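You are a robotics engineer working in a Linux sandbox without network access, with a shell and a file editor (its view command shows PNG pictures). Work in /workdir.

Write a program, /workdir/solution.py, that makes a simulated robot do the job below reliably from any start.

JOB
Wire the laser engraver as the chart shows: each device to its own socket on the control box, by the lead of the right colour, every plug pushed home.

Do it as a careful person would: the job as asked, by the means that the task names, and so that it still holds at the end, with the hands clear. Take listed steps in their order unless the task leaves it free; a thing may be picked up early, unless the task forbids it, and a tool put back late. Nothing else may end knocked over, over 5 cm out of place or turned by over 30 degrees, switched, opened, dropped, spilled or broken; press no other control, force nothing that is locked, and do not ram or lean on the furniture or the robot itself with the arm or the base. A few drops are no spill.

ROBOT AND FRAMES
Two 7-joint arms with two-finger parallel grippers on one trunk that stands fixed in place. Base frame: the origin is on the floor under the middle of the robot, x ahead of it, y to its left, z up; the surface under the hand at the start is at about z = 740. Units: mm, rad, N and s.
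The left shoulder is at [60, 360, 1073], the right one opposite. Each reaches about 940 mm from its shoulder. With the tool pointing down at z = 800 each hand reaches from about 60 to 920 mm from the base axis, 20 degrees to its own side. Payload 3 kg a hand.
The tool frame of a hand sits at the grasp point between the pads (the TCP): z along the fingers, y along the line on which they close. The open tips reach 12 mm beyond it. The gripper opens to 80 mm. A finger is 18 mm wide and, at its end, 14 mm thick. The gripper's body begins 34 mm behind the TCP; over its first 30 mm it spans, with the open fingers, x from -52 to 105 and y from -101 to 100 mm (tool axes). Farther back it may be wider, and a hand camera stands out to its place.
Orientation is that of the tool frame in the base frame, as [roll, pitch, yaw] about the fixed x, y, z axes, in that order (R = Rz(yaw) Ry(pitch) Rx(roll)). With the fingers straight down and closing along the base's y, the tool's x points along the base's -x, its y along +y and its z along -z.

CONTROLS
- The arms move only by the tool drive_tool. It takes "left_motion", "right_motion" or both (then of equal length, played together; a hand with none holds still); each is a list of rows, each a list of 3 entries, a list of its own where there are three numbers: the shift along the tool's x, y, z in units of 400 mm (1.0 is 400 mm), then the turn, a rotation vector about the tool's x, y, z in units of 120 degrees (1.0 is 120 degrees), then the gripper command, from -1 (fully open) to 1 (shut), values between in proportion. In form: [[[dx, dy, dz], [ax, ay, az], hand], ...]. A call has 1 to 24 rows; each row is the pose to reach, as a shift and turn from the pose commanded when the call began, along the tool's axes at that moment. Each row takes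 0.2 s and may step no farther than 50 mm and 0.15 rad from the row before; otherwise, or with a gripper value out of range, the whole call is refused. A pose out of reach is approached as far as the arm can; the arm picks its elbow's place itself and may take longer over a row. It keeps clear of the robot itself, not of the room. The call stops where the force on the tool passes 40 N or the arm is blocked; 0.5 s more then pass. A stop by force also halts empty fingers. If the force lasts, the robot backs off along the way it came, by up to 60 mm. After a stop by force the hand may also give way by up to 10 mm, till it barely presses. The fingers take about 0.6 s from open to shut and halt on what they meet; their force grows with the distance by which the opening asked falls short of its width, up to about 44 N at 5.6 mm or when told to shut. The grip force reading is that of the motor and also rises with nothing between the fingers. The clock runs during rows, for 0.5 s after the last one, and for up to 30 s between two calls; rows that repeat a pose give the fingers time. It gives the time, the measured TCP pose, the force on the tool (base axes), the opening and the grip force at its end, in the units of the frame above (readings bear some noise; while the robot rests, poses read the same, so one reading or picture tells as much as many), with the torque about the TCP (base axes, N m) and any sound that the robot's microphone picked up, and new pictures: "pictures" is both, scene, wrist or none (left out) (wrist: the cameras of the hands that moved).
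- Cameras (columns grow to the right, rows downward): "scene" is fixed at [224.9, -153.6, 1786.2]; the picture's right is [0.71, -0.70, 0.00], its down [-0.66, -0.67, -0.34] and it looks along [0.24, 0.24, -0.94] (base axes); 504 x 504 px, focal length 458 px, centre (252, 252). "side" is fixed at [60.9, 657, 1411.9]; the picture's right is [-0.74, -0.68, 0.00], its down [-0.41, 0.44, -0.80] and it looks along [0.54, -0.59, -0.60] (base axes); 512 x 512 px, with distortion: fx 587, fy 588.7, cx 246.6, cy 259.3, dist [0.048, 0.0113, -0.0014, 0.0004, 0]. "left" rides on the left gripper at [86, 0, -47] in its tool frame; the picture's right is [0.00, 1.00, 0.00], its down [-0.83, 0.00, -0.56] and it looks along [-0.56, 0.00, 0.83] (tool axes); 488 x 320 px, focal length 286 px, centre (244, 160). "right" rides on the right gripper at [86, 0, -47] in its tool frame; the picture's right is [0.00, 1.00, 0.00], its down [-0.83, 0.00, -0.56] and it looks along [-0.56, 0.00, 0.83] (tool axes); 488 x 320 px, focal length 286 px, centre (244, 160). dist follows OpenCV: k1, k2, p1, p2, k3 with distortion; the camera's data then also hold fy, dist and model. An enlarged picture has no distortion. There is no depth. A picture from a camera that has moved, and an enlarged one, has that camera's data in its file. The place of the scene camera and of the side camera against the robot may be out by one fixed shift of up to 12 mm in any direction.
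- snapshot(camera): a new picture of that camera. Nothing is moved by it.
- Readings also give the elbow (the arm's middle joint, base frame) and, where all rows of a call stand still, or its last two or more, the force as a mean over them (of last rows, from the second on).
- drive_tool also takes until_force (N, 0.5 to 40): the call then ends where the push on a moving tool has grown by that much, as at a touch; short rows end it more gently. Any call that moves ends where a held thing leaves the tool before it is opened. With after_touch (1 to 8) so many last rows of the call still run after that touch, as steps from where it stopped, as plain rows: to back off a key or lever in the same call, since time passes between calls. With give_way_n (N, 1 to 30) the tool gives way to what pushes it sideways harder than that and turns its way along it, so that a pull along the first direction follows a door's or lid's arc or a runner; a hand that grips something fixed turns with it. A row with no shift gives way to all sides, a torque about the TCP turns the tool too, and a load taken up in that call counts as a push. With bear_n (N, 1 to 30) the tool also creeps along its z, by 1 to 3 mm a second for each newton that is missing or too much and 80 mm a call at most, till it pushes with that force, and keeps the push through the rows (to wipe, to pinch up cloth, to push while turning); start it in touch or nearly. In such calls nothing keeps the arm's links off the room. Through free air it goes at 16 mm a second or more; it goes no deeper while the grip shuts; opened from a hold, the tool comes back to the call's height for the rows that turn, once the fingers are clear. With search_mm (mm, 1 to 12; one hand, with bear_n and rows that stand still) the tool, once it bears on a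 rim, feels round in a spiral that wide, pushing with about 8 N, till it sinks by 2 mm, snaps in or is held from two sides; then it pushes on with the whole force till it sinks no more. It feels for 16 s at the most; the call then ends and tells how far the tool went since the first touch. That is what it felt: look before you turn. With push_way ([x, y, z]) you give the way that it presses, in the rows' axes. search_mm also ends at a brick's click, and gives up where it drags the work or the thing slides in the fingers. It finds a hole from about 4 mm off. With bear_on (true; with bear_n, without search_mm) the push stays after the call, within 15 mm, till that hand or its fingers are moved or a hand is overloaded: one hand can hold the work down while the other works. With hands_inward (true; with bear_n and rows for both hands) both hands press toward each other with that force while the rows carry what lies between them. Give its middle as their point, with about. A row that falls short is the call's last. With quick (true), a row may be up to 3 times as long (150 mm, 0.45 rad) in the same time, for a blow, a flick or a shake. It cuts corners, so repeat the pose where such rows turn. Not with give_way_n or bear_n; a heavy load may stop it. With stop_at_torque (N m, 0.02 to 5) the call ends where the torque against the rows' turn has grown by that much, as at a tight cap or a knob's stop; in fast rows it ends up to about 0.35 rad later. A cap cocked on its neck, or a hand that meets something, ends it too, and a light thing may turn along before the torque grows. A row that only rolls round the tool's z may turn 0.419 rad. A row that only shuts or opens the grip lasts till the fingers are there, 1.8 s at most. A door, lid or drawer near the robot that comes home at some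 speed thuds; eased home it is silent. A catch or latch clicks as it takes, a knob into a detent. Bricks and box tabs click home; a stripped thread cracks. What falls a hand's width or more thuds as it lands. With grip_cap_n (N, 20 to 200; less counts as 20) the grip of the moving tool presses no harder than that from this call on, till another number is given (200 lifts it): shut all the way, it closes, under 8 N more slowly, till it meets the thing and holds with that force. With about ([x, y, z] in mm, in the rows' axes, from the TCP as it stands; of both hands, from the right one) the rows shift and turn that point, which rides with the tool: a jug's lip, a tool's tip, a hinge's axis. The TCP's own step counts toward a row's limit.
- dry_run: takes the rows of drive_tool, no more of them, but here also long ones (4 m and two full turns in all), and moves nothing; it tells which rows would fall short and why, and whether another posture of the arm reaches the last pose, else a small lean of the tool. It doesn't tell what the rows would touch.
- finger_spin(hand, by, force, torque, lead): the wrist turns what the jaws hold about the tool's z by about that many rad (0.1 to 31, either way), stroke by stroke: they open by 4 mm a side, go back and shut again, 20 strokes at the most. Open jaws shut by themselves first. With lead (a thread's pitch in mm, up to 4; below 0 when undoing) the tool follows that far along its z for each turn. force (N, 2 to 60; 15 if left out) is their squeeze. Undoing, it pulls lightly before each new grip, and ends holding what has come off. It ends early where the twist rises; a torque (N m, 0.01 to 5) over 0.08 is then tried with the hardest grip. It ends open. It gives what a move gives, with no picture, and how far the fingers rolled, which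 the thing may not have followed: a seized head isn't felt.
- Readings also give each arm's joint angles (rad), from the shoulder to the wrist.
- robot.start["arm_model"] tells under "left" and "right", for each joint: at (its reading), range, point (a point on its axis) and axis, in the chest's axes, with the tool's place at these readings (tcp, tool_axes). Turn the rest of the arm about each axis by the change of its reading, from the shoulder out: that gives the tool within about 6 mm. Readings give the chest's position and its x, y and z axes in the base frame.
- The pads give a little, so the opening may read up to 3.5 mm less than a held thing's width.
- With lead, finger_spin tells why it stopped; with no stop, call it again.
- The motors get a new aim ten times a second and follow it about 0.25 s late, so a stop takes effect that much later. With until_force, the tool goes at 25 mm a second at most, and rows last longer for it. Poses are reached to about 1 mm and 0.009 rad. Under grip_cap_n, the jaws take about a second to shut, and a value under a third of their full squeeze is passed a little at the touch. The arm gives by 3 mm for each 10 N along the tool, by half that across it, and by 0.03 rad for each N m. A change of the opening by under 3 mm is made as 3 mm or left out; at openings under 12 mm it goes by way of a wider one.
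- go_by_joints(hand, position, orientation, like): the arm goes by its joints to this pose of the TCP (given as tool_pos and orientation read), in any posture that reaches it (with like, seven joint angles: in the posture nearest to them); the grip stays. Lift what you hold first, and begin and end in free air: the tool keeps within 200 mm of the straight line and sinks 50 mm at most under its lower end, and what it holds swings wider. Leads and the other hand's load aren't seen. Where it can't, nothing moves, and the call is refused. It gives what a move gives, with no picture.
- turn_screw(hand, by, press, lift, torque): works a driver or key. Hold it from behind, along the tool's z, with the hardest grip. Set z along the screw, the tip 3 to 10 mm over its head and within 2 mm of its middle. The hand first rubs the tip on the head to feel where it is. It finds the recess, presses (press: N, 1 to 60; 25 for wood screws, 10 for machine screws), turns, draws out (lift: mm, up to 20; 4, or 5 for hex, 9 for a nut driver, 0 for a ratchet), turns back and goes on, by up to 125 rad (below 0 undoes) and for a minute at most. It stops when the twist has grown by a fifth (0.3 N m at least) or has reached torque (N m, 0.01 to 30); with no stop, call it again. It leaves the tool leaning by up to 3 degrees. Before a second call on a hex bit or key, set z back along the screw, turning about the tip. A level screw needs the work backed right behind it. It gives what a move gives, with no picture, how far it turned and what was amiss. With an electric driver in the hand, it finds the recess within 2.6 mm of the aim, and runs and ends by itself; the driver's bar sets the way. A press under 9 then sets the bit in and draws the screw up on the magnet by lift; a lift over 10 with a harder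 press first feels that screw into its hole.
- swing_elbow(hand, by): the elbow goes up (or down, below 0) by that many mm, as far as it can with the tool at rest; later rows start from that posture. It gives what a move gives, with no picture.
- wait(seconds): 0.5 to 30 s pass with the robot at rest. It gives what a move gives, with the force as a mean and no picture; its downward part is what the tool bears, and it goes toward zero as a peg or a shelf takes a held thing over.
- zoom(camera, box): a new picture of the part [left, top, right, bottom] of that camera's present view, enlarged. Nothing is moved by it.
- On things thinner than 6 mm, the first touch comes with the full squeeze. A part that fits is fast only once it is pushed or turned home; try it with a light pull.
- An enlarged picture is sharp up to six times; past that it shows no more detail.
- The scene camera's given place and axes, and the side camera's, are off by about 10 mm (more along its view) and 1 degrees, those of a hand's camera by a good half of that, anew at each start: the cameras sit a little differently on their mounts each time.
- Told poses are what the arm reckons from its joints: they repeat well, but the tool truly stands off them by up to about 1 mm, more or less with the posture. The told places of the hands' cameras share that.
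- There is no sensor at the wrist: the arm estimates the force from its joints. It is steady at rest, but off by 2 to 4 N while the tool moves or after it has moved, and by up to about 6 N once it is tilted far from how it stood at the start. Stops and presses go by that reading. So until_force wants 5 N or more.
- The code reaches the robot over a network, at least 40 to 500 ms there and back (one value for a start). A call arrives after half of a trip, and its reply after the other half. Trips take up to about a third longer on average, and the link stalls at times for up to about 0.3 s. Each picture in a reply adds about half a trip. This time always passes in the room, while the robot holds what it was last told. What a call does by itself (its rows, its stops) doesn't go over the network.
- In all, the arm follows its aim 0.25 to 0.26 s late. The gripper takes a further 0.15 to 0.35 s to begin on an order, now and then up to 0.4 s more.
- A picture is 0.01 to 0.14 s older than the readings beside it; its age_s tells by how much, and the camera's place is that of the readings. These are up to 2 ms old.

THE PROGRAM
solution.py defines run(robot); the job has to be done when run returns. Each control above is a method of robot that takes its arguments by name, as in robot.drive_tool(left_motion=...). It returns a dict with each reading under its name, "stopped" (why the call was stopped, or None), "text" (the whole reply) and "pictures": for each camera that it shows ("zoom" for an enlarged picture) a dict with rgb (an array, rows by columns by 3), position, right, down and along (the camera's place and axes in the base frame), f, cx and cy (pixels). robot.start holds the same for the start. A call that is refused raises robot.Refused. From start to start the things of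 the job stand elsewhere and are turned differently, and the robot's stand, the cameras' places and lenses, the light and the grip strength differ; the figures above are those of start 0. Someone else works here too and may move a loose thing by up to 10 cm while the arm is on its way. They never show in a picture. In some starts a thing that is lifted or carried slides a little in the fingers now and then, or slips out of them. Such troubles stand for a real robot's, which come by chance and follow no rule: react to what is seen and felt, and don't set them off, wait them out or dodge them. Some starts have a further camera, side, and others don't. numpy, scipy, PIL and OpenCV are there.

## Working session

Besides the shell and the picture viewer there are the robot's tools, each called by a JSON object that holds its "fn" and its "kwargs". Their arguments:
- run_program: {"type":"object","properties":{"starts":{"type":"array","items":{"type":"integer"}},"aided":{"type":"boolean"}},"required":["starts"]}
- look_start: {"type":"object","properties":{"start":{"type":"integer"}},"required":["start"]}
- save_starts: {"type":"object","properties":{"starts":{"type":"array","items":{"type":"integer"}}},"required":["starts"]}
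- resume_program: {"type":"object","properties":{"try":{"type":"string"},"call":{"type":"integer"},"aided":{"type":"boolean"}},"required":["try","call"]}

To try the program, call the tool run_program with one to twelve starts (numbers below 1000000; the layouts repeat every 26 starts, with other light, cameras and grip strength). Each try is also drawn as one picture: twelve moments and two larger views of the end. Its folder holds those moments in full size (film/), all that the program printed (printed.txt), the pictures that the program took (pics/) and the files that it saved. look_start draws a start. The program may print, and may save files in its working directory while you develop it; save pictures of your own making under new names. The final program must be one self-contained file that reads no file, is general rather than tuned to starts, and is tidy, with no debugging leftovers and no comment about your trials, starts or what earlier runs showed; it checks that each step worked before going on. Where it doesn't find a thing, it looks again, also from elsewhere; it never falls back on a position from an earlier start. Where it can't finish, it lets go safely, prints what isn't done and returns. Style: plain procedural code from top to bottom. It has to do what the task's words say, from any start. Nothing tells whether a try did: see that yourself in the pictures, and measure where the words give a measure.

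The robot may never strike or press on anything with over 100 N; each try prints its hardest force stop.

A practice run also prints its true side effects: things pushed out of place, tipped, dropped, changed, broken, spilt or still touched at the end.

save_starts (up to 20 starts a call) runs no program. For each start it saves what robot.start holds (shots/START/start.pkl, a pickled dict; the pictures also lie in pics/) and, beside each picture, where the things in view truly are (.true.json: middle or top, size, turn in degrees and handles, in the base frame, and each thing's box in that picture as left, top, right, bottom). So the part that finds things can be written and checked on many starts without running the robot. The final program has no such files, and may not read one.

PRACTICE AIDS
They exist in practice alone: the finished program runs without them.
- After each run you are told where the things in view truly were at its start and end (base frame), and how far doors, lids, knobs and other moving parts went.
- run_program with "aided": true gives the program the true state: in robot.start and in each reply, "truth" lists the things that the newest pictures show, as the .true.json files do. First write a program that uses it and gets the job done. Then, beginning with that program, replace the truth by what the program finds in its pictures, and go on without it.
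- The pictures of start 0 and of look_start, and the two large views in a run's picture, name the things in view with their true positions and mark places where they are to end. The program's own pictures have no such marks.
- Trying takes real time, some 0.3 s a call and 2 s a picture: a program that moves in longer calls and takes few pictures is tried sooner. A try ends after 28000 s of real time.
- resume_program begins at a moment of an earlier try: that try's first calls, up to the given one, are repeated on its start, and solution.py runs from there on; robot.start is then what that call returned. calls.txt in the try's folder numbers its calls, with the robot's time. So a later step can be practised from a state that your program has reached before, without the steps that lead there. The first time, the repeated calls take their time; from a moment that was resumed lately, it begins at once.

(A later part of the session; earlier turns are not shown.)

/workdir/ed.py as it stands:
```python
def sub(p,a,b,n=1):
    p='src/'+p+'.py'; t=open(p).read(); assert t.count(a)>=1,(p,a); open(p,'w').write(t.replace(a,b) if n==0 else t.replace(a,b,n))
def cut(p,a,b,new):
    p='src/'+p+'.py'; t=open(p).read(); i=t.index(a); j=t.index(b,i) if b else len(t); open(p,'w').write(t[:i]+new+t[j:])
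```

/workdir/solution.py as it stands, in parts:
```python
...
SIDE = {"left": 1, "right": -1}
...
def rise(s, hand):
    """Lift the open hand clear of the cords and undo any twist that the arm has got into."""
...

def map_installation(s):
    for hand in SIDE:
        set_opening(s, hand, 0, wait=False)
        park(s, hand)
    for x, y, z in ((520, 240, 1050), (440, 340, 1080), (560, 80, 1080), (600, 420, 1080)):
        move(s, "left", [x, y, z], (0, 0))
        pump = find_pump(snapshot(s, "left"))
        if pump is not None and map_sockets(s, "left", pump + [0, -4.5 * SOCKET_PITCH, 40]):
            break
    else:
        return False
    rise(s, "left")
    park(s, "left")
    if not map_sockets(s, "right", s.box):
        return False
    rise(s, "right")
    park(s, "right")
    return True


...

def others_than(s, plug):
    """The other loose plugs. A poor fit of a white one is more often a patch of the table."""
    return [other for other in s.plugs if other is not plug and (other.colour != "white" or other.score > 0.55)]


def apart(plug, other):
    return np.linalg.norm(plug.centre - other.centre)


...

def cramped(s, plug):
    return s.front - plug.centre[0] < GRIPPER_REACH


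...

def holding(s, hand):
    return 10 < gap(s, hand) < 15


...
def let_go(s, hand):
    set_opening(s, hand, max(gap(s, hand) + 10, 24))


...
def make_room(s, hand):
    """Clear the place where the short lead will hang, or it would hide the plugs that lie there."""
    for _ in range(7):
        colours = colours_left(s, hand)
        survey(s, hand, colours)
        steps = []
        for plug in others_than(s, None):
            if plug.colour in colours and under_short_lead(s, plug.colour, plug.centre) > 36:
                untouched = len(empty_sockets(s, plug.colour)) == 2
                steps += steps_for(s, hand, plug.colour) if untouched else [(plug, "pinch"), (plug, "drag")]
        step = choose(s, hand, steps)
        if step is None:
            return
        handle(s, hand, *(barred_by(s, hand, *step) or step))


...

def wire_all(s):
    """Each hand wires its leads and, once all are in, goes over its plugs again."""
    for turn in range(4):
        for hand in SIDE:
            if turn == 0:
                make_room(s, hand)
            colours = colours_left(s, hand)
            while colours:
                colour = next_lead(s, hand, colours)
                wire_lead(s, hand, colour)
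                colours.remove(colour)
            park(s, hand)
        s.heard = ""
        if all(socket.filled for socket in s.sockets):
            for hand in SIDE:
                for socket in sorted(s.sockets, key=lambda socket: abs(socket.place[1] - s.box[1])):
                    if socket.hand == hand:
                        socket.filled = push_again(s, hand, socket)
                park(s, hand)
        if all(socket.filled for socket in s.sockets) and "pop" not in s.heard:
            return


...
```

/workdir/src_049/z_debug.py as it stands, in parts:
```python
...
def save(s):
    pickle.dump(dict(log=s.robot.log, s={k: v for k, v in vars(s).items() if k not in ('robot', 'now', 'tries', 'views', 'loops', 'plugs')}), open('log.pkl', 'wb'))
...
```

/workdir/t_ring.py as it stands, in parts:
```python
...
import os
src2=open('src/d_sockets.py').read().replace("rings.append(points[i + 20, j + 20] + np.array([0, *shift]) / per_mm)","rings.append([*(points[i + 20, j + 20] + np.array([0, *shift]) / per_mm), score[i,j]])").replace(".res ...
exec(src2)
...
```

View /workdir/v/a.png

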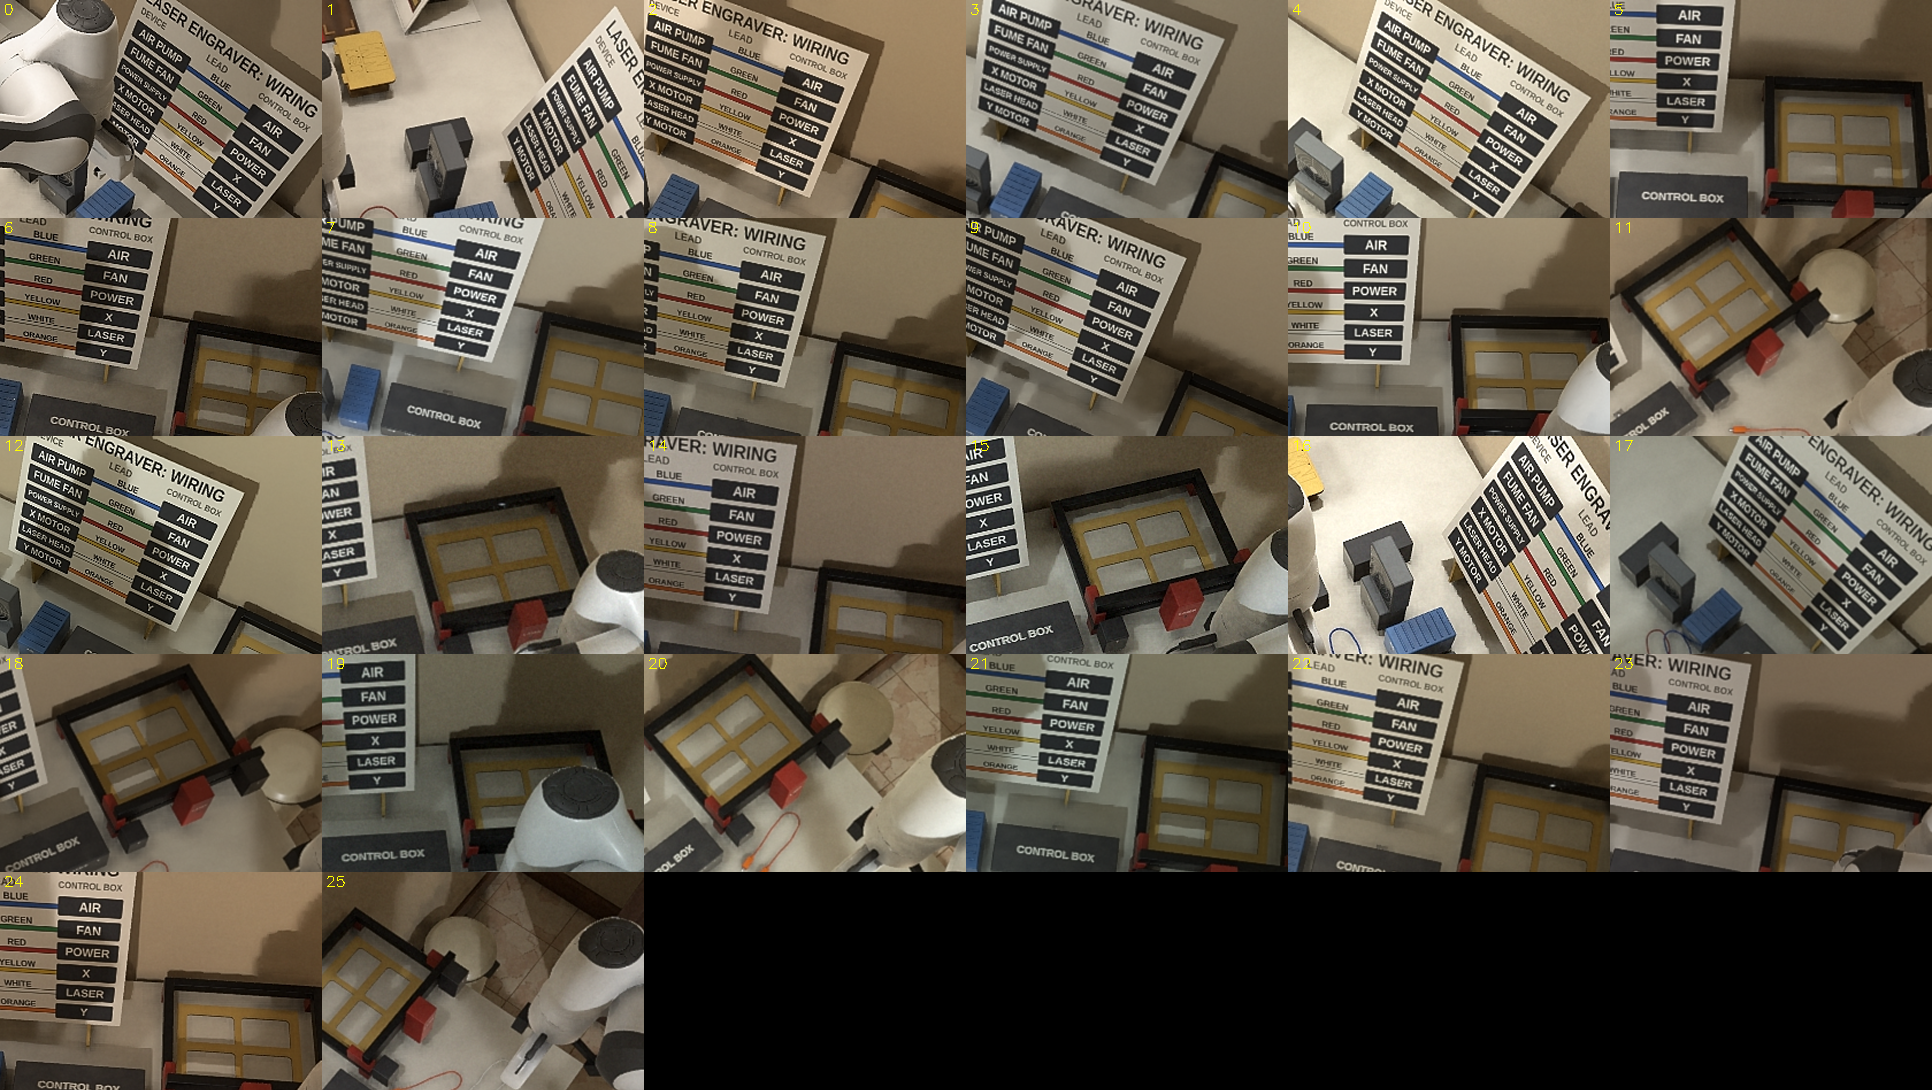

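```bash
cd /workdir && python3 - <<'EOF'
from ed import *
sub('g_hands','''    wire_all(s)
    save(s)  #DBG
''','''    try:
        wire_all(s)
    except robot.Refused as refusal:
        print(f"The work was broken off: {refusal}")
        for hand in SIDE:
            let_go(s, hand)
            rise(s, hand)
    save(s)  #DBG
''')
sub('g_hands','''def holding(s, hand):
''','''def holding(s, hand):
    """Whether the fingers are a plug's width apart."""
''')
sub('f_plan','''def cramped(s, plug):
''','''def cramped(s, plug):
    """Whether the plug lies too near the devices for the hand to turn freely over it."""
''')
sub('d_sockets','''def map_installation(s):
''','''def map_installation(s):
    """Find the pump, the control box beside it and all twelve sockets. Tells whether they were found."""
''')
sub('e_plugs','''def others_than(s, plug):
    """The other loose plugs. A poor''','''def others_than(s, plug=None):
    """The other loose plugs. A poor''')
sub('g_hands','others_than(s, None)','others_than(s)')
EOF
sh final.sh && python3 -c "import solution" && grep -n "#" solution.py | cut -c1-150; ls runs | sed 's/.*_start//' | sort -n | uniq | tr '\n' ' '
```

```text
1053 lines; longest 118
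unused top: ['run']
[]
17:# The chart: the colour of the lead for each label.
20:# The control box's sockets from left to right, and the devices from the box outward.
25:# Hue, its tolerance and the least saturation.
32:PLUG_HALF = np.array([14.0, 7.0, 7.0])      # the plug's body; its pin points along +x
35:GRIP_BEHIND = 10.0                           # the TCP against the middle of the gripped plug
37:TIP_LENGTH = 12.0                            # from the TCP to the fingertips
38:ON_TABLE_Z = TABLE_Z + TIP_LENGTH - 0.5      # the TCP's height at which they just touch the table
39:LIGHT_PRESS, FIRM_PRESS = 15, 22             # to level a gripped plug on the table
40:GRIPPER_REACH = 110.0                        # turned sideways, it needs this much room before the devices
41:SHOULDER = np.array([60.0, 360.0, 0.0])     # the left one, from the chest
46:# ---------------------------------------------------------------- moving
124:        here, _ = tool_pose(s, hand)    # a loop hangs on a finger's pad: slacken it and turn the finger away
144:# ---------------------------------------------------------------- cameras
199:# ---------------------------------------------------------------- sockets
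317:            tilt = 16 if far or name == "FAN on the device" else 8     # the fan stands tall
344:# ---------------------------------------------------------------- finding plugs
471:            if colour != "white":       # two cords side by side are as wide as a plug, but do not end
542:# ---------------------------------------------------------------- planning
547:    blocks = (((-9, 9, 5), (edge, edge + 15, 4), (-4, 12, 4)),         # a fingertip
548:              ((-10, 10, 3), (edge, edge + 25, 4), (-34, -16, 3)),     # a finger's root
549:              ((-22, 22, 3), (0, 101, 9), (-80, -35, 3)),              # the body
550:              ((-52, -28, 3), (0, 12, 2), (-83, -47, 2)),              # the block opposite the camera
551:              ((70, 104, 4), (0, 16, 3), (-85, -49, 2)))               # the camera
564:        if socket.filled:       # the plug and its stiff boot
567:    for plug in plugs:          # the plug, its pin and its cord
692:        nearest += 48       # the inner plug will have to be moved out too
722:            steps = steps[4:] + steps[:4]       # the outer plug has to make way
746:# ---------------------------------------------------------------- handling plugs
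793:        if 13.85 < gap(s, hand) < 15.5 and force == LIGHT_PRESS:    # the tail sticks up past the soft pads
811:    offset = plan.position - plug.centre + [0, 0, 8 if gap(s, hand) < 9 else 0.5]     # a cord may drop a little
836:    while in_loop(s, here, yaw):    # first draw the plug out from under the loop, low down
842:        # The other plug follows this one sideways, and has to be left on the side of its own socket.
849:    elif first:     # a long lead's first plug goes high, or its stiff cord would push the other about
885:        if not (6 < travel < 26 and holding(s, hand)):      # the plug has turned or slid in the fingers
909:    elif plan and tool_pose(s, hand)[0][2] < plan.position[2] + 2:      # no finger rests on anything
0 1 2 3 4 5 6 7 8 9 10 11 12 13 14 15 16 17 18 19 20 21 22 23 24 25 29 32 36 37 38 43 44 48 49 51 52 55 57 61 62 63 65 67 70 73 74 75 78 79 81 83 86 87 89 90 91 93 96 97 99 100 101 102 103 104 105 106 107 108 109 110 111 112 114 115 116 117 118 119 120 121 122 123 124 125 126 127 129 130 131 133 135 137 138 140 143 153 156 164 166 192 218 
```

{"fn": "run_program", "kwargs": {"starts": [1000,1001,1002,1003,1004,1005,1006,1007,1008,1009,1010,1011]}}

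```text
start 1000: the program ran to its end; ended at 1085 s after 455 calls; force stops 0; side effects: none; picture: runs/050_start1000/film.png
truly, at the start (base frame, mm): blue lead middle [601.0, 265.0, 743.0]; blue plug middle [639.0, 174.0, 747.0], turned -79.0 degrees; blue plug middle [597.0, 167.0, 747.0], turned -100.0 degrees; green lead middle [463.0, 323.0, 743.0]; green plug middle [465.0, 196.0, 747.0], turned -164.0 degrees; green plug middle [424.0, 200.0, 747.0], turned 158.0 degrees; red lead middle [521.0, 340.0, 743.0]; red plug middle [554.0, 182.0, 747.0], turned 5.0 degrees; red plug middle [512.0, 182.0, 747.0], turned -18.0 degrees; yellow lead middle [344.0, -9.0, 666.0]; yellow plug middle [441.0, 76.0, 748.0], turned -137.0 degrees; yellow plug middle [416.0, 104.0, 748.0], turned -126.0 degrees; white lead middle [493.0, -99.0, 742.0]; white plug middle [541.0, 25.0, 747.0], turned -135.0 degrees; white plug middle [500.0, 34.0, 747.0], turned -110.0 degrees; orange lead middle [682.0, -45.0, 743.0]
truly, at the end (base frame, mm): blue lead middle [608.0, 301.0, 761.0]; blue plug middle [701.0, 345.0, 780.0], turned -159.0 degrees; blue plug middle [701.0, 260.0, 780.0], turned 98.0 degrees; green lead middle [590.0, 338.0, 763.0]; green plug middle [701.0, 450.0, 780.0], turned 94.0 degrees; green plug middle [701.0, 220.0, 780.0], turned -90.0 degrees; red lead middle [579.0, 369.0, 756.0]; red plug middle [701.0, 555.0, 780.0], turned 106.0 degrees; red plug middle [701.0, 180.0, 780.0], turned 170.0 degrees; yellow lead middle [577.0, -75.0, 769.0]; yellow plug middle [701.0, -285.0, 830.0], turned -66.0 degrees; yellow plug middle [701.0, 140.0, 780.0], turned -75.0 degrees; white lead middle [592.0, -32.0, 774.0]; white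 plug middle [701.0, -155.0, 830.0], turned -67.0 degrees; white plug middle [701.0, 100.0, 780.0], turned -74.0 degrees; orange lead middle [608.0, 16.0, 761.0]
All twelve plugs are home.

start 1001: the program ran to its end; ended at 1404 s after 574 calls; force stops 1, the hardest at 40 N; side effects: none; picture: runs/050_start1001/film.png
truly, at the start (base frame, mm): blue lead middle [731.0, 233.0, 743.0]; blue plug middle [717.0, 134.0, 747.0], turned 78.0 degrees; blue plug middle [679.0, 152.0, 747.0], turned -149.0 degrees; green lead middle [433.0, 138.0, 741.0]; green plug middle [511.0, 37.0, 747.0], turned -157.0 degrees; green plug middle [474.0, 17.0, 747.0], turned -122.0 degrees; red lead middle [608.0, 164.0, 742.0]; red plug middle [599.0, 1.0, 747.0], turned 84.0 degrees; red plug middle [561.0, 19.0, 747.0], turned -105.0 degrees; yellow lead middle [543.0, -355.0, 742.0]; yellow plug middle [520.0, -184.0, 747.0], turned -114.0 degrees; yellow plug middle [480.0, -194.0, 747.0], turned -107.0 degrees; white lead middle [636.0, -318.0, 743.0]; white plug middle [656.0, -186.0, 747.0], turned -90.0 degrees; white plug middle [615.0, -186.0, 747.0], turned -163.0 degrees; orange lead middle [659.0, -196.0, 754.0]
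truly, at the end (base frame, mm): blue lead middle [672.0, 119.0, 762.0]; blue plug middle [751.0, 195.0, 780.0], turned 174.0 degrees; blue plug middle [751.0, 110.0, 780.0], turned -173.0 degrees; green lead middle [640.0, 192.0, 764.0]; green plug middle [751.0, 300.0, 780.0], turned 165.0 degrees; green plug middle [751.0, 70.0, 780.0], turned -152.0 degrees; red lead middle [651.0, 218.0, 766.0]; red plug middle [751.0, 405.0, 780.0], turned -155.0 degrees; red plug middle [751.0, 30.0, 780.0], turned 42.0 degrees; yellow lead middle [628.0, -225.0, 769.0]; yellow plug middle [751.0, -435.0, 830.0], turned 47.0 degrees; yellow plug middle [751.0, -10.0, 780.0], turned -55.0 degrees; white lead middle [643.0, -183.0, 773.0]; white plug middle [751.0, -305.0, 830.0], turned 5.0 degrees; white plug middle [751.0, -50.0, 780.0], turned -77.0 degrees; orange lead middle [666.0, -142.0, 775.0]
All twelve plugs are home.

start 1002: the program ran to its end; ended at 1118 s after 430 calls; force stops 0; side effects: none; picture: runs/050_start1002/film.png
truly, at the start (base frame, mm): blue lead middle [658.0, 308.0, 743.0]; blue plug middle [632.0, 213.0, 747.0], turned -130.0 degrees; blue plug middle [595.0, 233.0, 747.0], turned -122.0 degrees; green lead middle [432.0, 284.0, 743.0]; green plug middle [471.0, 162.0, 747.0], turned -118.0 degrees; green plug middle [430.0, 156.0, 747.0], turned -118.0 degrees; red lead middle [545.0, 255.0, 742.0]; red plug middle [592.0, 100.0, 747.0], turned 108.0 degrees; red plug middle [550.0, 97.0, 747.0], turned 136.0 degrees; yellow lead middle [347.0, -65.0, 675.0]; yellow plug middle [451.0, 19.0, 748.0], turned -139.0 degrees; yellow plug middle [429.0, 50.0, 748.0], turned -127.0 degrees; white lead middle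 [467.0, -182.0, 742.0]; white plug middle [555.0, -82.0, 747.0], turned -66.0 degrees; white plug middle [519.0, -60.0, 747.0], turned -136.0 degrees; orange lead middle [583.0, -102.0, 743.0]
truly, at the end (base frame, mm): blue lead middle [608.0, 251.0, 761.0]; blue plug middle [701.0, 295.0, 780.0], turned -153.0 degrees; blue plug middle [701.0, 210.0, 780.0], turned -117.0 degrees; green lead middle [590.0, 286.0, 762.0]; green plug middle [701.0, 400.0, 780.0], turned -172.0 degrees; green plug middle [701.0, 170.0, 780.0], turned -124.0 degrees; red lead middle [583.0, 319.0, 767.0]; red plug middle [701.0, 505.0, 780.0], turned 170.0 degrees; red plug middle [701.0, 130.0, 780.0], turned 59.0 degrees; yellow lead middle [578.0, -125.0, 769.0]; yellow plug middle [701.0, -335.0, 830.0], turned 37.0 degrees; yellow plug middle [701.0, 90.0, 780.0], turned -79.0 degrees; white lead middle [593.0, -83.0, 773.0]; white plug middle [701.0, -205.0, 830.0], turned -11.0 degrees; white plug middle [701.0, 50.0, 780.0], turned -71.0 degrees; orange lead middle [610.0, -45.0, 761.0]
All twelve plugs are home.

start 1003: the program ran to its end; ended at 1112 s after 443 calls; force stops 0; side effects: none; picture: runs/050_start1003/film.png
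truly, at the start (base frame, mm): blue lead middle [643.0, 94.0, 743.0]; blue plug middle [651.0, -3.0, 747.0], turned -110.0 degrees; blue plug middle [609.0, 2.0, 747.0], turned -102.0 degrees; green lead middle [487.0, 147.0, 743.0]; green plug middle [459.0, 22.0, 747.0], turned -165.0 degrees; green plug middle [420.0, 38.0, 747.0], turned 172.0 degrees; red lead middle [485.0, 100.0, 746.0]; red plug middle [507.0, -54.0, 747.0], turned -98.0 degrees; red plug middle [465.0, -52.0, 747.0], turned -82.0 degrees; yellow lead middle [540.0, -374.0, 742.0]; yellow plug middle [568.0, -204.0, 747.0], turned -162.0 degrees; yellow plug middle [526.0, -202.0, 747.0], turned -163.0 degrees; white lead middle [531.0, -260.0, 743.0]; white plug middle [542.0, -127.0, 747.0], turned 180.0 degrees; white plug middle [500.0, -132.0, 747.0], turned -168.0 degrees; orange lead middle [641.0, -300.0, 743.0]
truly, at the end (base frame, mm): blue lead middle [608.0, 101.0, 761.0]; blue plug middle [701.0, 145.0, 780.0], turned -155.0 degrees; blue plug middle [701.0, 60.0, 780.0], turned -172.0 degrees; green lead middle [590.0, 136.0, 759.0]; green plug middle [701.0, 250.0, 780.0], turned 119.0 degrees; green plug middle [701.0, 20.0, 780.0], turned -112.0 degrees; red lead middle [578.0, 162.0, 756.0]; red plug middle [701.0, 355.0, 780.0], turned 128.0 degrees; red plug middle [700.0, -20.0, 780.0], turned -73.0 degrees; yellow lead middle [607.0, -274.0, 786.0]; yellow plug middle [701.0, -485.0, 830.0], turned 75.0 degrees; yellow plug middle [701.0, -60.0, 780.0], turned 147.0 degrees; white lead middle [610.0, -239.0, 778.0]; white plug middle [701.0, -355.0, 830.0], turned -3.0 degrees; white plug middle [701.0, -100.0, 780.0], turned -71.0 degrees; orange lead middle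 [608.0, -184.0, 761.0]
All twelve plugs are home.

start 1004: the program ran to its end; ended at 1234 s after 458 calls; force stops 0; side effects: none; picture: runs/050_start1004/film.png
truly, at the start (base frame, mm): blue lead middle [640.0, 278.0, 743.0]; blue plug middle [657.0, 181.0, 747.0], turned -104.0 degrees; blue plug middle [615.0, 182.0, 747.0], turned -96.0 degrees; green lead middle [373.0, 219.0, 738.0]; green plug middle [459.0, 125.0, 747.0], turned -140.0 degrees; green plug middle [423.0, 102.0, 747.0], turned -81.0 degrees; red lead middle [537.0, 214.0, 742.0]; red plug middle [609.0, 71.0, 747.0], turned -84.0 degrees; red plug middle [569.0, 57.0, 747.0], turned -122.0 degrees; yellow lead middle [422.0, -243.0, 742.0]; yellow plug middle [451.0, -72.0, 747.0], turned -131.0 degrees; yellow plug middle [409.0, -70.0, 747.0], turned -124.0 degrees; white lead middle [552.0, -87.0, 742.0]; white plug middle [498.0, 35.0, 747.0], turned 141.0 degrees; white plug middle [463.0, 12.0, 747.0], turned -100.0 degrees; orange lead middle [639.0, -188.0, 743.0]
truly, at the end (base frame, mm): blue lead middle [608.0, 201.0, 760.0]; blue plug middle [701.0, 245.0, 780.0], turned 129.0 degrees; blue plug middle [701.0, 160.0, 780.0], turned 175.0 degrees; green lead middle [590.0, 236.0, 760.0]; green plug middle [701.0, 350.0, 780.0], turned 131.0 degrees; green plug middle [701.0, 120.0, 780.0], turned 147.0 degrees; red lead middle [579.0, 267.0, 755.0]; red plug middle [701.0, 455.0, 780.0], turned 143.0 degrees; red plug middle [701.0, 80.0, 780.0], turned 171.0 degrees; yellow lead middle [578.0, -176.0, 769.0]; yellow plug middle [701.0, -385.0, 830.0], turned -10.0 degrees; yellow plug middle [701.0, 40.0, 780.0], turned -60.0 degrees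; white lead middle [595.0, -137.0, 783.0]; white plug middle [701.0, -255.0, 830.0], turned -48.0 degrees; white plug middle [701.0, 0.0, 780.0], turned 101.0 degrees; orange lead middle [608.0, -83.0, 761.0]
All twelve plugs are home.

start 1005: the program ran to its end; ended at 1324 s after 549 calls; force stops 0; side effects: none; picture: runs/050_start1005/film.png
truly, at the start (base frame, mm): blue lead middle [729.0, 286.0, 744.0]; blue plug middle [710.0, 189.0, 747.0], turned 29.0 degrees; blue plug middle [695.0, 199.0, 747.0], turned 173.0 degrees; green lead middle [495.0, 374.0, 743.0]; green plug middle [531.0, 251.0, 747.0], turned -119.0 degrees; green plug middle [489.0, 246.0, 747.0], turned -119.0 degrees; red lead middle [658.0, 266.0, 743.0]; red plug middle [591.0, 125.0, 747.0], turned 153.0 degrees; red plug middle [554.0, 141.0, 747.0], turned 70.0 degrees; yellow lead middle [515.0, -88.0, 742.0]; yellow plug middle [507.0, 85.0, 747.0], turned -139.0 degrees; yellow plug middle [466.0, 78.0, 747.0], turned -130.0 degrees; white lead middle [623.0, -139.0, 743.0]; white plug middle [591.0, -10.0, 748.0], turned -64.0 degrees; white plug middle [551.0, -27.0, 747.0], turned -30.0 degrees; orange lead middle [640.0, -18.0, 743.0]
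truly, at the end (base frame, mm): blue lead middle [659.0, 255.0, 762.0]; blue plug middle [751.0, 295.0, 780.0], turned -165.0 degrees; blue plug middle [751.0, 210.0, 780.0], turned -114.0 degrees; green lead middle [639.0, 292.0, 768.0]; green plug middle [751.0, 400.0, 780.0], turned -128.0 degrees; green plug middle [751.0, 170.0, 780.0], turned -117.0 degrees; red lead middle [648.0, 319.0, 767.0]; red plug middle [751.0, 505.0, 780.0], turned -90.0 degrees; red plug middle [751.0, 130.0, 780.0], turned 77.0 degrees; yellow lead middle [627.0, -127.0, 783.0]; yellow plug middle [751.0, -335.0, 830.0], turned 25.0 degrees; yellow plug middle [751.0, 90.0, 780.0], turned 115.0 degrees; white lead middle [645.0, -87.0, 784.0]; white plug middle [751.0, -205.0, 830.0], turned -7.0 degrees; white plug middle [751.0, 50.0, 780.0], turned 134.0 degrees; orange lead middle [658.0, -33.0, 761.0]
All twelve plugs are home.

start 1006: the program ran to its end; ended at 1067 s after 434 calls; force stops 0; side effects: none; picture: runs/050_start1006/film.png
truly, at the start (base frame, mm): blue lead middle [639.0, 267.0, 745.0]; blue plug middle [702.0, 192.0, 747.0], turned -62.0 degrees; blue plug middle [665.0, 171.0, 747.0], turned -62.0 degrees; green lead middle [523.0, 331.0, 743.0]; green plug middle [523.0, 203.0, 747.0], turned -136.0 degrees; green plug middle [482.0, 210.0, 747.0], turned -136.0 degrees; red lead middle [640.0, 258.0, 743.0]; red plug middle [598.0, 103.0, 747.0], turned 67.0 degrees; red plug middle [559.0, 120.0, 747.0], turned -98.0 degrees; yellow lead middle [524.0, -115.0, 742.0]; yellow plug middle [503.0, 57.0, 747.0], turned 155.0 degrees; yellow plug middle [462.0, 46.0, 747.0], turned -95.0 degrees; white lead middle [599.0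, -159.0, 742.0]; white plug middle [599.0, -26.0, 747.0], turned -94.0 degrees; white plug middle [558.0, -33.0, 747.0], turned 45.0 degrees; orange lead middle [695.0, -65.0, 743.0]
truly, at the end (base frame, mm): blue lead middle [661.0, 253.0, 763.0]; blue plug middle [751.0, 295.0, 780.0], turned 111.0 degrees; blue plug middle [751.0, 210.0, 780.0], turned -139.0 degrees; green lead middle [640.0, 286.0, 760.0]; green plug middle [751.0, 400.0, 780.0], turned 113.0 degrees; green plug middle [751.0, 170.0, 780.0], turned -174.0 degrees; red lead middle [681.0, 295.0, 767.0]; red plug middle [751.0, 505.0, 780.0], turned 106.0 degrees; red plug middle [751.0, 130.0, 780.0], turned 45.0 degrees; yellow lead middle [626.0, -127.0, 782.0]; yellow plug middle [751.0, -335.0, 830.0], turned -7.0 degrees; yellow plug middle [751.0, 90.0, 780.0], turned 121.0 degrees; white lead middle [641.0, -86.0, 778.0]; white plug middle [751.0, -205.0, 830.0], turned -50.0 degrees; white plug middle [751.0, 50.0, 780.0], turned -90.0 degrees; orange lead middle [658.0, -33.0, 761.0]
All twelve plugs are home.

start 1007: the program ran to its end; ended at 1159 s after 462 calls; force stops 0; side effects: none; picture: runs/050_start1007/film.png
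truly, at the start (base frame, mm): blue lead middle [552.0, 191.0, 743.0]; blue plug middle [573.0, 95.0, 747.0], turned -102.0 degrees; blue plug middle [531.0, 95.0, 747.0], turned -94.0 degrees; green lead middle [368.0, 365.0, 743.0]; green plug middle [407.0, 243.0, 747.0], turned -118.0 degrees; green plug middle [365.0, 237.0, 747.0], turned -118.0 degrees; red lead middle [549.0, 368.0, 742.0]; red plug middle [489.0, 219.0, 747.0], turned -132.0 degrees; red plug middle [453.0, 239.0, 747.0], turned -170.0 degrees; yellow lead middle [294.0, -70.0, 668.0]; yellow plug middle [395.0, 12.0, 748.0], turned -139.0 degrees; yellow plug middle [372.0, 42.0, 748.0], turned -128.0 degrees; white lead middle [460.0, -75.0, 742.0]; white plug middle [497.0, 53.0, 747.0], turned -130.0 degrees; white plug middle [455.0, 58.0, 747.0], turned -105.0 degrees; orange lead middle [555.0, -133.0, 743.0]
truly, at the end (base frame, mm): blue lead middle [558.0, 251.0, 761.0]; blue plug middle [651.0, 295.0, 780.0], turned -101.0 degrees; blue plug middle [651.0, 210.0, 780.0], turned 106.0 degrees; green lead middle [540.0, 285.0, 761.0]; green plug middle [651.0, 400.0, 780.0], turned 92.0 degrees; green plug middle [651.0, 170.0, 780.0], turned 108.0 degrees; red lead middle [551.0, 329.0, 766.0]; red plug middle [651.0, 505.0, 780.0], turned -115.0 degrees; red plug middle [651.0, 130.0, 780.0], turned -81.0 degrees; yellow lead middle [527.0, -125.0, 770.0]; yellow plug middle [651.0, -335.0, 830.0], turned -27.0 degrees; yellow plug middle [651.0, 90.0, 780.0], turned -31.0 degrees; white lead middle [543.0, -83.0, 774.0]; white plug middle [651.0, -205.0, 830.0], turned 73.0 degrees; white plug middle [651.0, 50.0, 780.0], turned -75.0 degrees; orange lead middle [558.0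, -34.0, 761.0]
All twelve plugs are home.

start 1008: the program ran to its end; ended at 1218 s after 440 calls; force stops 0; side effects: none; picture: runs/050_start1008/film.png
truly, at the start (base frame, mm): blue lead middle [621.0, 197.0, 743.0]; blue plug middle [643.0, 101.0, 747.0], turned -101.0 degrees; blue plug middle [601.0, 101.0, 747.0], turned -96.0 degrees; green lead middle [431.0, 283.0, 743.0]; green plug middle [477.0, 164.0, 747.0], turned -114.0 degrees; green plug middle [436.0, 155.0, 747.0], turned -114.0 degrees; red lead middle [569.0, 241.0, 742.0]; red plug middle [538.0, 83.0, 747.0], turned -120.0 degrees; red plug middle [498.0, 97.0, 747.0], turned -161.0 degrees; yellow lead middle [409.0, -99.0, 742.0]; yellow plug middle [453.0, 68.0, 747.0], turned -123.0 degrees; yellow plug middle [411.0, 74.0, 747.0], turned -165.0 degrees; white lead middle [475.0, -171.0, 742.0]; white plug middle [540.0, -55.0, 747.0], turned -144.0 degrees; white plug middle [501.0, -40.0, 747.0], turned -119.0 degrees; orange lead middle [680.0, -203.0, 743.0]
truly, at the end (base frame, mm): blue lead middle [608.0, 202.0, 761.0]; blue plug middle [701.0, 245.0, 780.0], turned 174.0 degrees; blue plug middle [701.0, 160.0, 780.0], turned -108.0 degrees; green lead middle [590.0, 234.0, 761.0]; green plug middle [701.0, 350.0, 780.0], turned -95.0 degrees; green plug middle [701.0, 120.0, 780.0], turned -97.0 degrees; red lead middle [595.0, 276.0, 772.0]; red plug middle [701.0, 455.0, 780.0], turned 163.0 degrees; red plug middle [701.0, 80.0, 780.0], turned 65.0 degrees; yellow lead middle [576.0, -178.0, 774.0]; yellow plug middle [701.0, -385.0, 830.0], turned 32.0 degrees; yellow plug middle [701.0, 40.0, 780.0], turned -90.0 degrees;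 white lead middle [592.0, -133.0, 774.0]; white plug middle [701.0, -255.0, 830.0], turned 32.0 degrees; white plug middle [701.0, 0.0, 780.0], turned -88.0 degrees; orange lead middle [608.0, -84.0, 761.0]
All twelve plugs are home.

start 1009: the program ran to its end; ended at 1059 s after 439 calls; force stops 0; side effects: none; picture: runs/050_start1009/film.png
truly, at the start (base frame, mm): blue lead middle [675.0, 263.0, 743.0]; blue plug middle [649.0, 167.0, 747.0], turned 59.0 degrees; blue plug middle [612.0, 188.0, 747.0], turned 147.0 degrees; green lead middle [452.0, 275.0, 743.0]; green plug middle [468.0, 148.0, 747.0], turned -128.0 degrees; green plug middle [426.0, 150.0, 747.0], turned -129.0 degrees; red lead middle [527.0, 236.0, 742.0]; red plug middle [570.0, 82.0, 747.0], turned -95.0 degrees; red plug middle [528.0, 76.0, 747.0], turned -133.0 degrees; yellow lead middle [408.0, -200.0, 742.0]; yellow plug middle [470.0, -39.0, 747.0], turned -34.0 degrees; yellow plug middle [429.0, -29.0, 747.0], turned -29.0 degrees; white lead middle [541.0, -138.0, 742.0]; white plug middle [557.0, -6.0, 747.0], turned -121.0 degrees; white plug middle [515.0, -8.0, 747.0], turned -95.0 degrees; orange lead middle [611.0, -220.0, 743.0]
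truly, at the end (base frame, mm): blue lead middle [608.0, 200.0, 761.0]; blue plug middle [701.0, 245.0, 780.0], turned -128.0 degrees; blue plug middle [701.0, 160.0, 780.0], turned -149.0 degrees; green lead middle [589.0, 236.0, 762.0]; green plug middle [701.0, 350.0, 780.0], turned -163.0 degrees; green plug middle [701.0, 120.0, 780.0], turned -113.0 degrees; red lead middle [582.0, 271.0, 767.0]; red plug middle [701.0, 455.0, 780.0], turned -122.0 degrees; red plug middle [701.0, 80.0, 780.0], turned 51.0 degrees; yellow lead middle [578.0, -175.0, 769.0]; yellow plug middle [701.0, -385.0, 830.0], turned 43.0 degrees; yellow plug middle [701.0, 40.0, 780.0], turned -77.0 degrees; white lead middle [593.0, -133.0, 774.0]; white plug middle [701.0, -255.0, 830.0], turned -19.0 degrees; white plug middle [701.0, 0.0, 780.0], turned -71.0 degrees; orange lead middle [608.0, -83.0, 760.0]
All twelve plugs are home.

start 1010: the program ran to its end; ended at 1282 s after 501 calls; force stops 0; side effects: none; picture: runs/050_start1010/film.png
truly, at the start (base frame, mm): blue lead middle [725.0, 219.0, 743.0]; blue plug middle [699.0, 123.0, 747.0], turned 68.0 degrees; blue plug middle [663.0, 144.0, 747.0], turned -172.0 degrees; green lead middle [522.0, 129.0, 743.0]; green plug middle [524.0, 1.0, 747.0], turned -115.0 degrees; green plug middle [482.0, 7.0, 747.0], turned -130.0 degrees; red lead middle [546.0, 301.0, 742.0]; red plug middle [610.0, 154.0, 747.0], turned -83.0 degrees; red plug middle [570.0, 142.0, 747.0], turned -50.0 degrees; yellow lead middle [532.0, -124.0, 745.0]; yellow plug middle [626.0, 16.0, 747.0], turned -120.0 degrees; yellow plug middle [591.0, 39.0, 747.0], turned 68.0 degrees; white lead middle [610.0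, -182.0, 742.0]; white plug middle [586.0, -49.0, 747.0], turned -167.0 degrees; white plug middle [548.0, -67.0, 747.0], turned 164.0 degrees; orange lead middle [728.0, -241.0, 743.0]
truly, at the end (base frame, mm): blue lead middle [658.0, 147.0, 761.0]; blue plug middle [751.0, 195.0, 780.0], turned 94.0 degrees; blue plug middle [751.0, 110.0, 780.0], turned -169.0 degrees; green lead middle [640.0, 186.0, 759.0]; green plug middle [751.0, 300.0, 780.0], turned 115.0 degrees; green plug middle [751.0, 70.0, 780.0], turned -128.0 degrees; red lead middle [629.0, 218.0, 756.0]; red plug middle [751.0, 405.0, 780.0], turned 125.0 degrees; red plug middle [751.0, 30.0, 780.0], turned -102.0 degrees; yellow lead middle [632.0, -236.0, 770.0]; yellow plug middle [751.0, -435.0, 830.0], turned 13.0 degrees; yellow plug middle [751.0, -10.0, 780.0], turned -90.0 degrees; white lead middle [651.0, -181.0, 772.0]; white plug middle [751.0, -305.0, 830.0], turned 41.0 degrees; white plug middle [751.0, -50.0, 780.0], turned -66.0 degrees; orange lead middle [658.0, -134.0, 761.0]
All twelve plugs are home.

start 1011: the program ran to its end; ended at 1099 s after 458 calls; force stops 0; side effects: none; picture: runs/050_start1011/film.png
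truly, at the start (base frame, mm): blue lead middle [581.0, 123.0, 743.0]; blue plug middle [567.0, 24.0, 747.0], turned 78.0 degrees; blue plug middle [529.0, 42.0, 747.0], turned -148.0 degrees; green lead middle [378.0, 232.0, 743.0]; green plug middle [374.0, 113.0, 747.0], turned -85.0 degrees; green plug middle [325.0, 108.0, 747.0], turned 106.0 degrees; red lead middle [450.0, 187.0, 742.0]; red plug middle [463.0, 29.0, 747.0], turned 93.0 degrees; red plug middle [420.0, 31.0, 747.0], turned -88.0 degrees; yellow lead middle [348.0, -258.0, 742.0]; yellow plug middle [372.0, -87.0, 747.0], turned -129.0 degrees; yellow plug middle [330.0, -86.0, 747.0], turned -122.0 degrees; white lead middle [437.0, -223.0, 742.0]; white plug middle [453.0, -91.0, 747.0], turned -121.0 degrees; white plug middle [412.0, -92.0, 747.0], turned -96.0 degrees; orange lead middle [611.0, -292.0, 743.0]
truly, at the end (base frame, mm): blue lead middle [508.0, 146.0, 761.0]; blue plug middle [601.0, 195.0, 780.0], turned 104.0 degrees; blue plug middle [601.0, 110.0, 780.0], turned 93.0 degrees; green lead middle [490.0, 185.0, 762.0]; green plug middle [601.0, 300.0, 780.0], turned 93.0 degrees; green plug middle [601.0, 70.0, 780.0], turned -107.0 degrees; red lead middle [488.0, 224.0, 774.0]; red plug middle [601.0, 405.0, 780.0], turned 99.0 degrees; red plug middle [601.0, 30.0, 780.0], turned -13.0 degrees; yellow lead middle [477.0, -227.0, 783.0]; yellow plug middle [601.0, -435.0, 830.0], turned 81.0 degrees; yellow plug middle [601.0, -10.0, 780.0], turned 114.0 degrees; white lead middle [496.0, -187.0, 770.0]; white plug middle [601.0, -305.0, 830.0], turned 21.0 degrees; white plug middle [601.0, -50.0, 780.0], turned -69.0 degrees; orange lead middle [508.0, -134.0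, 761.0]
All twelve plugs are home.
```

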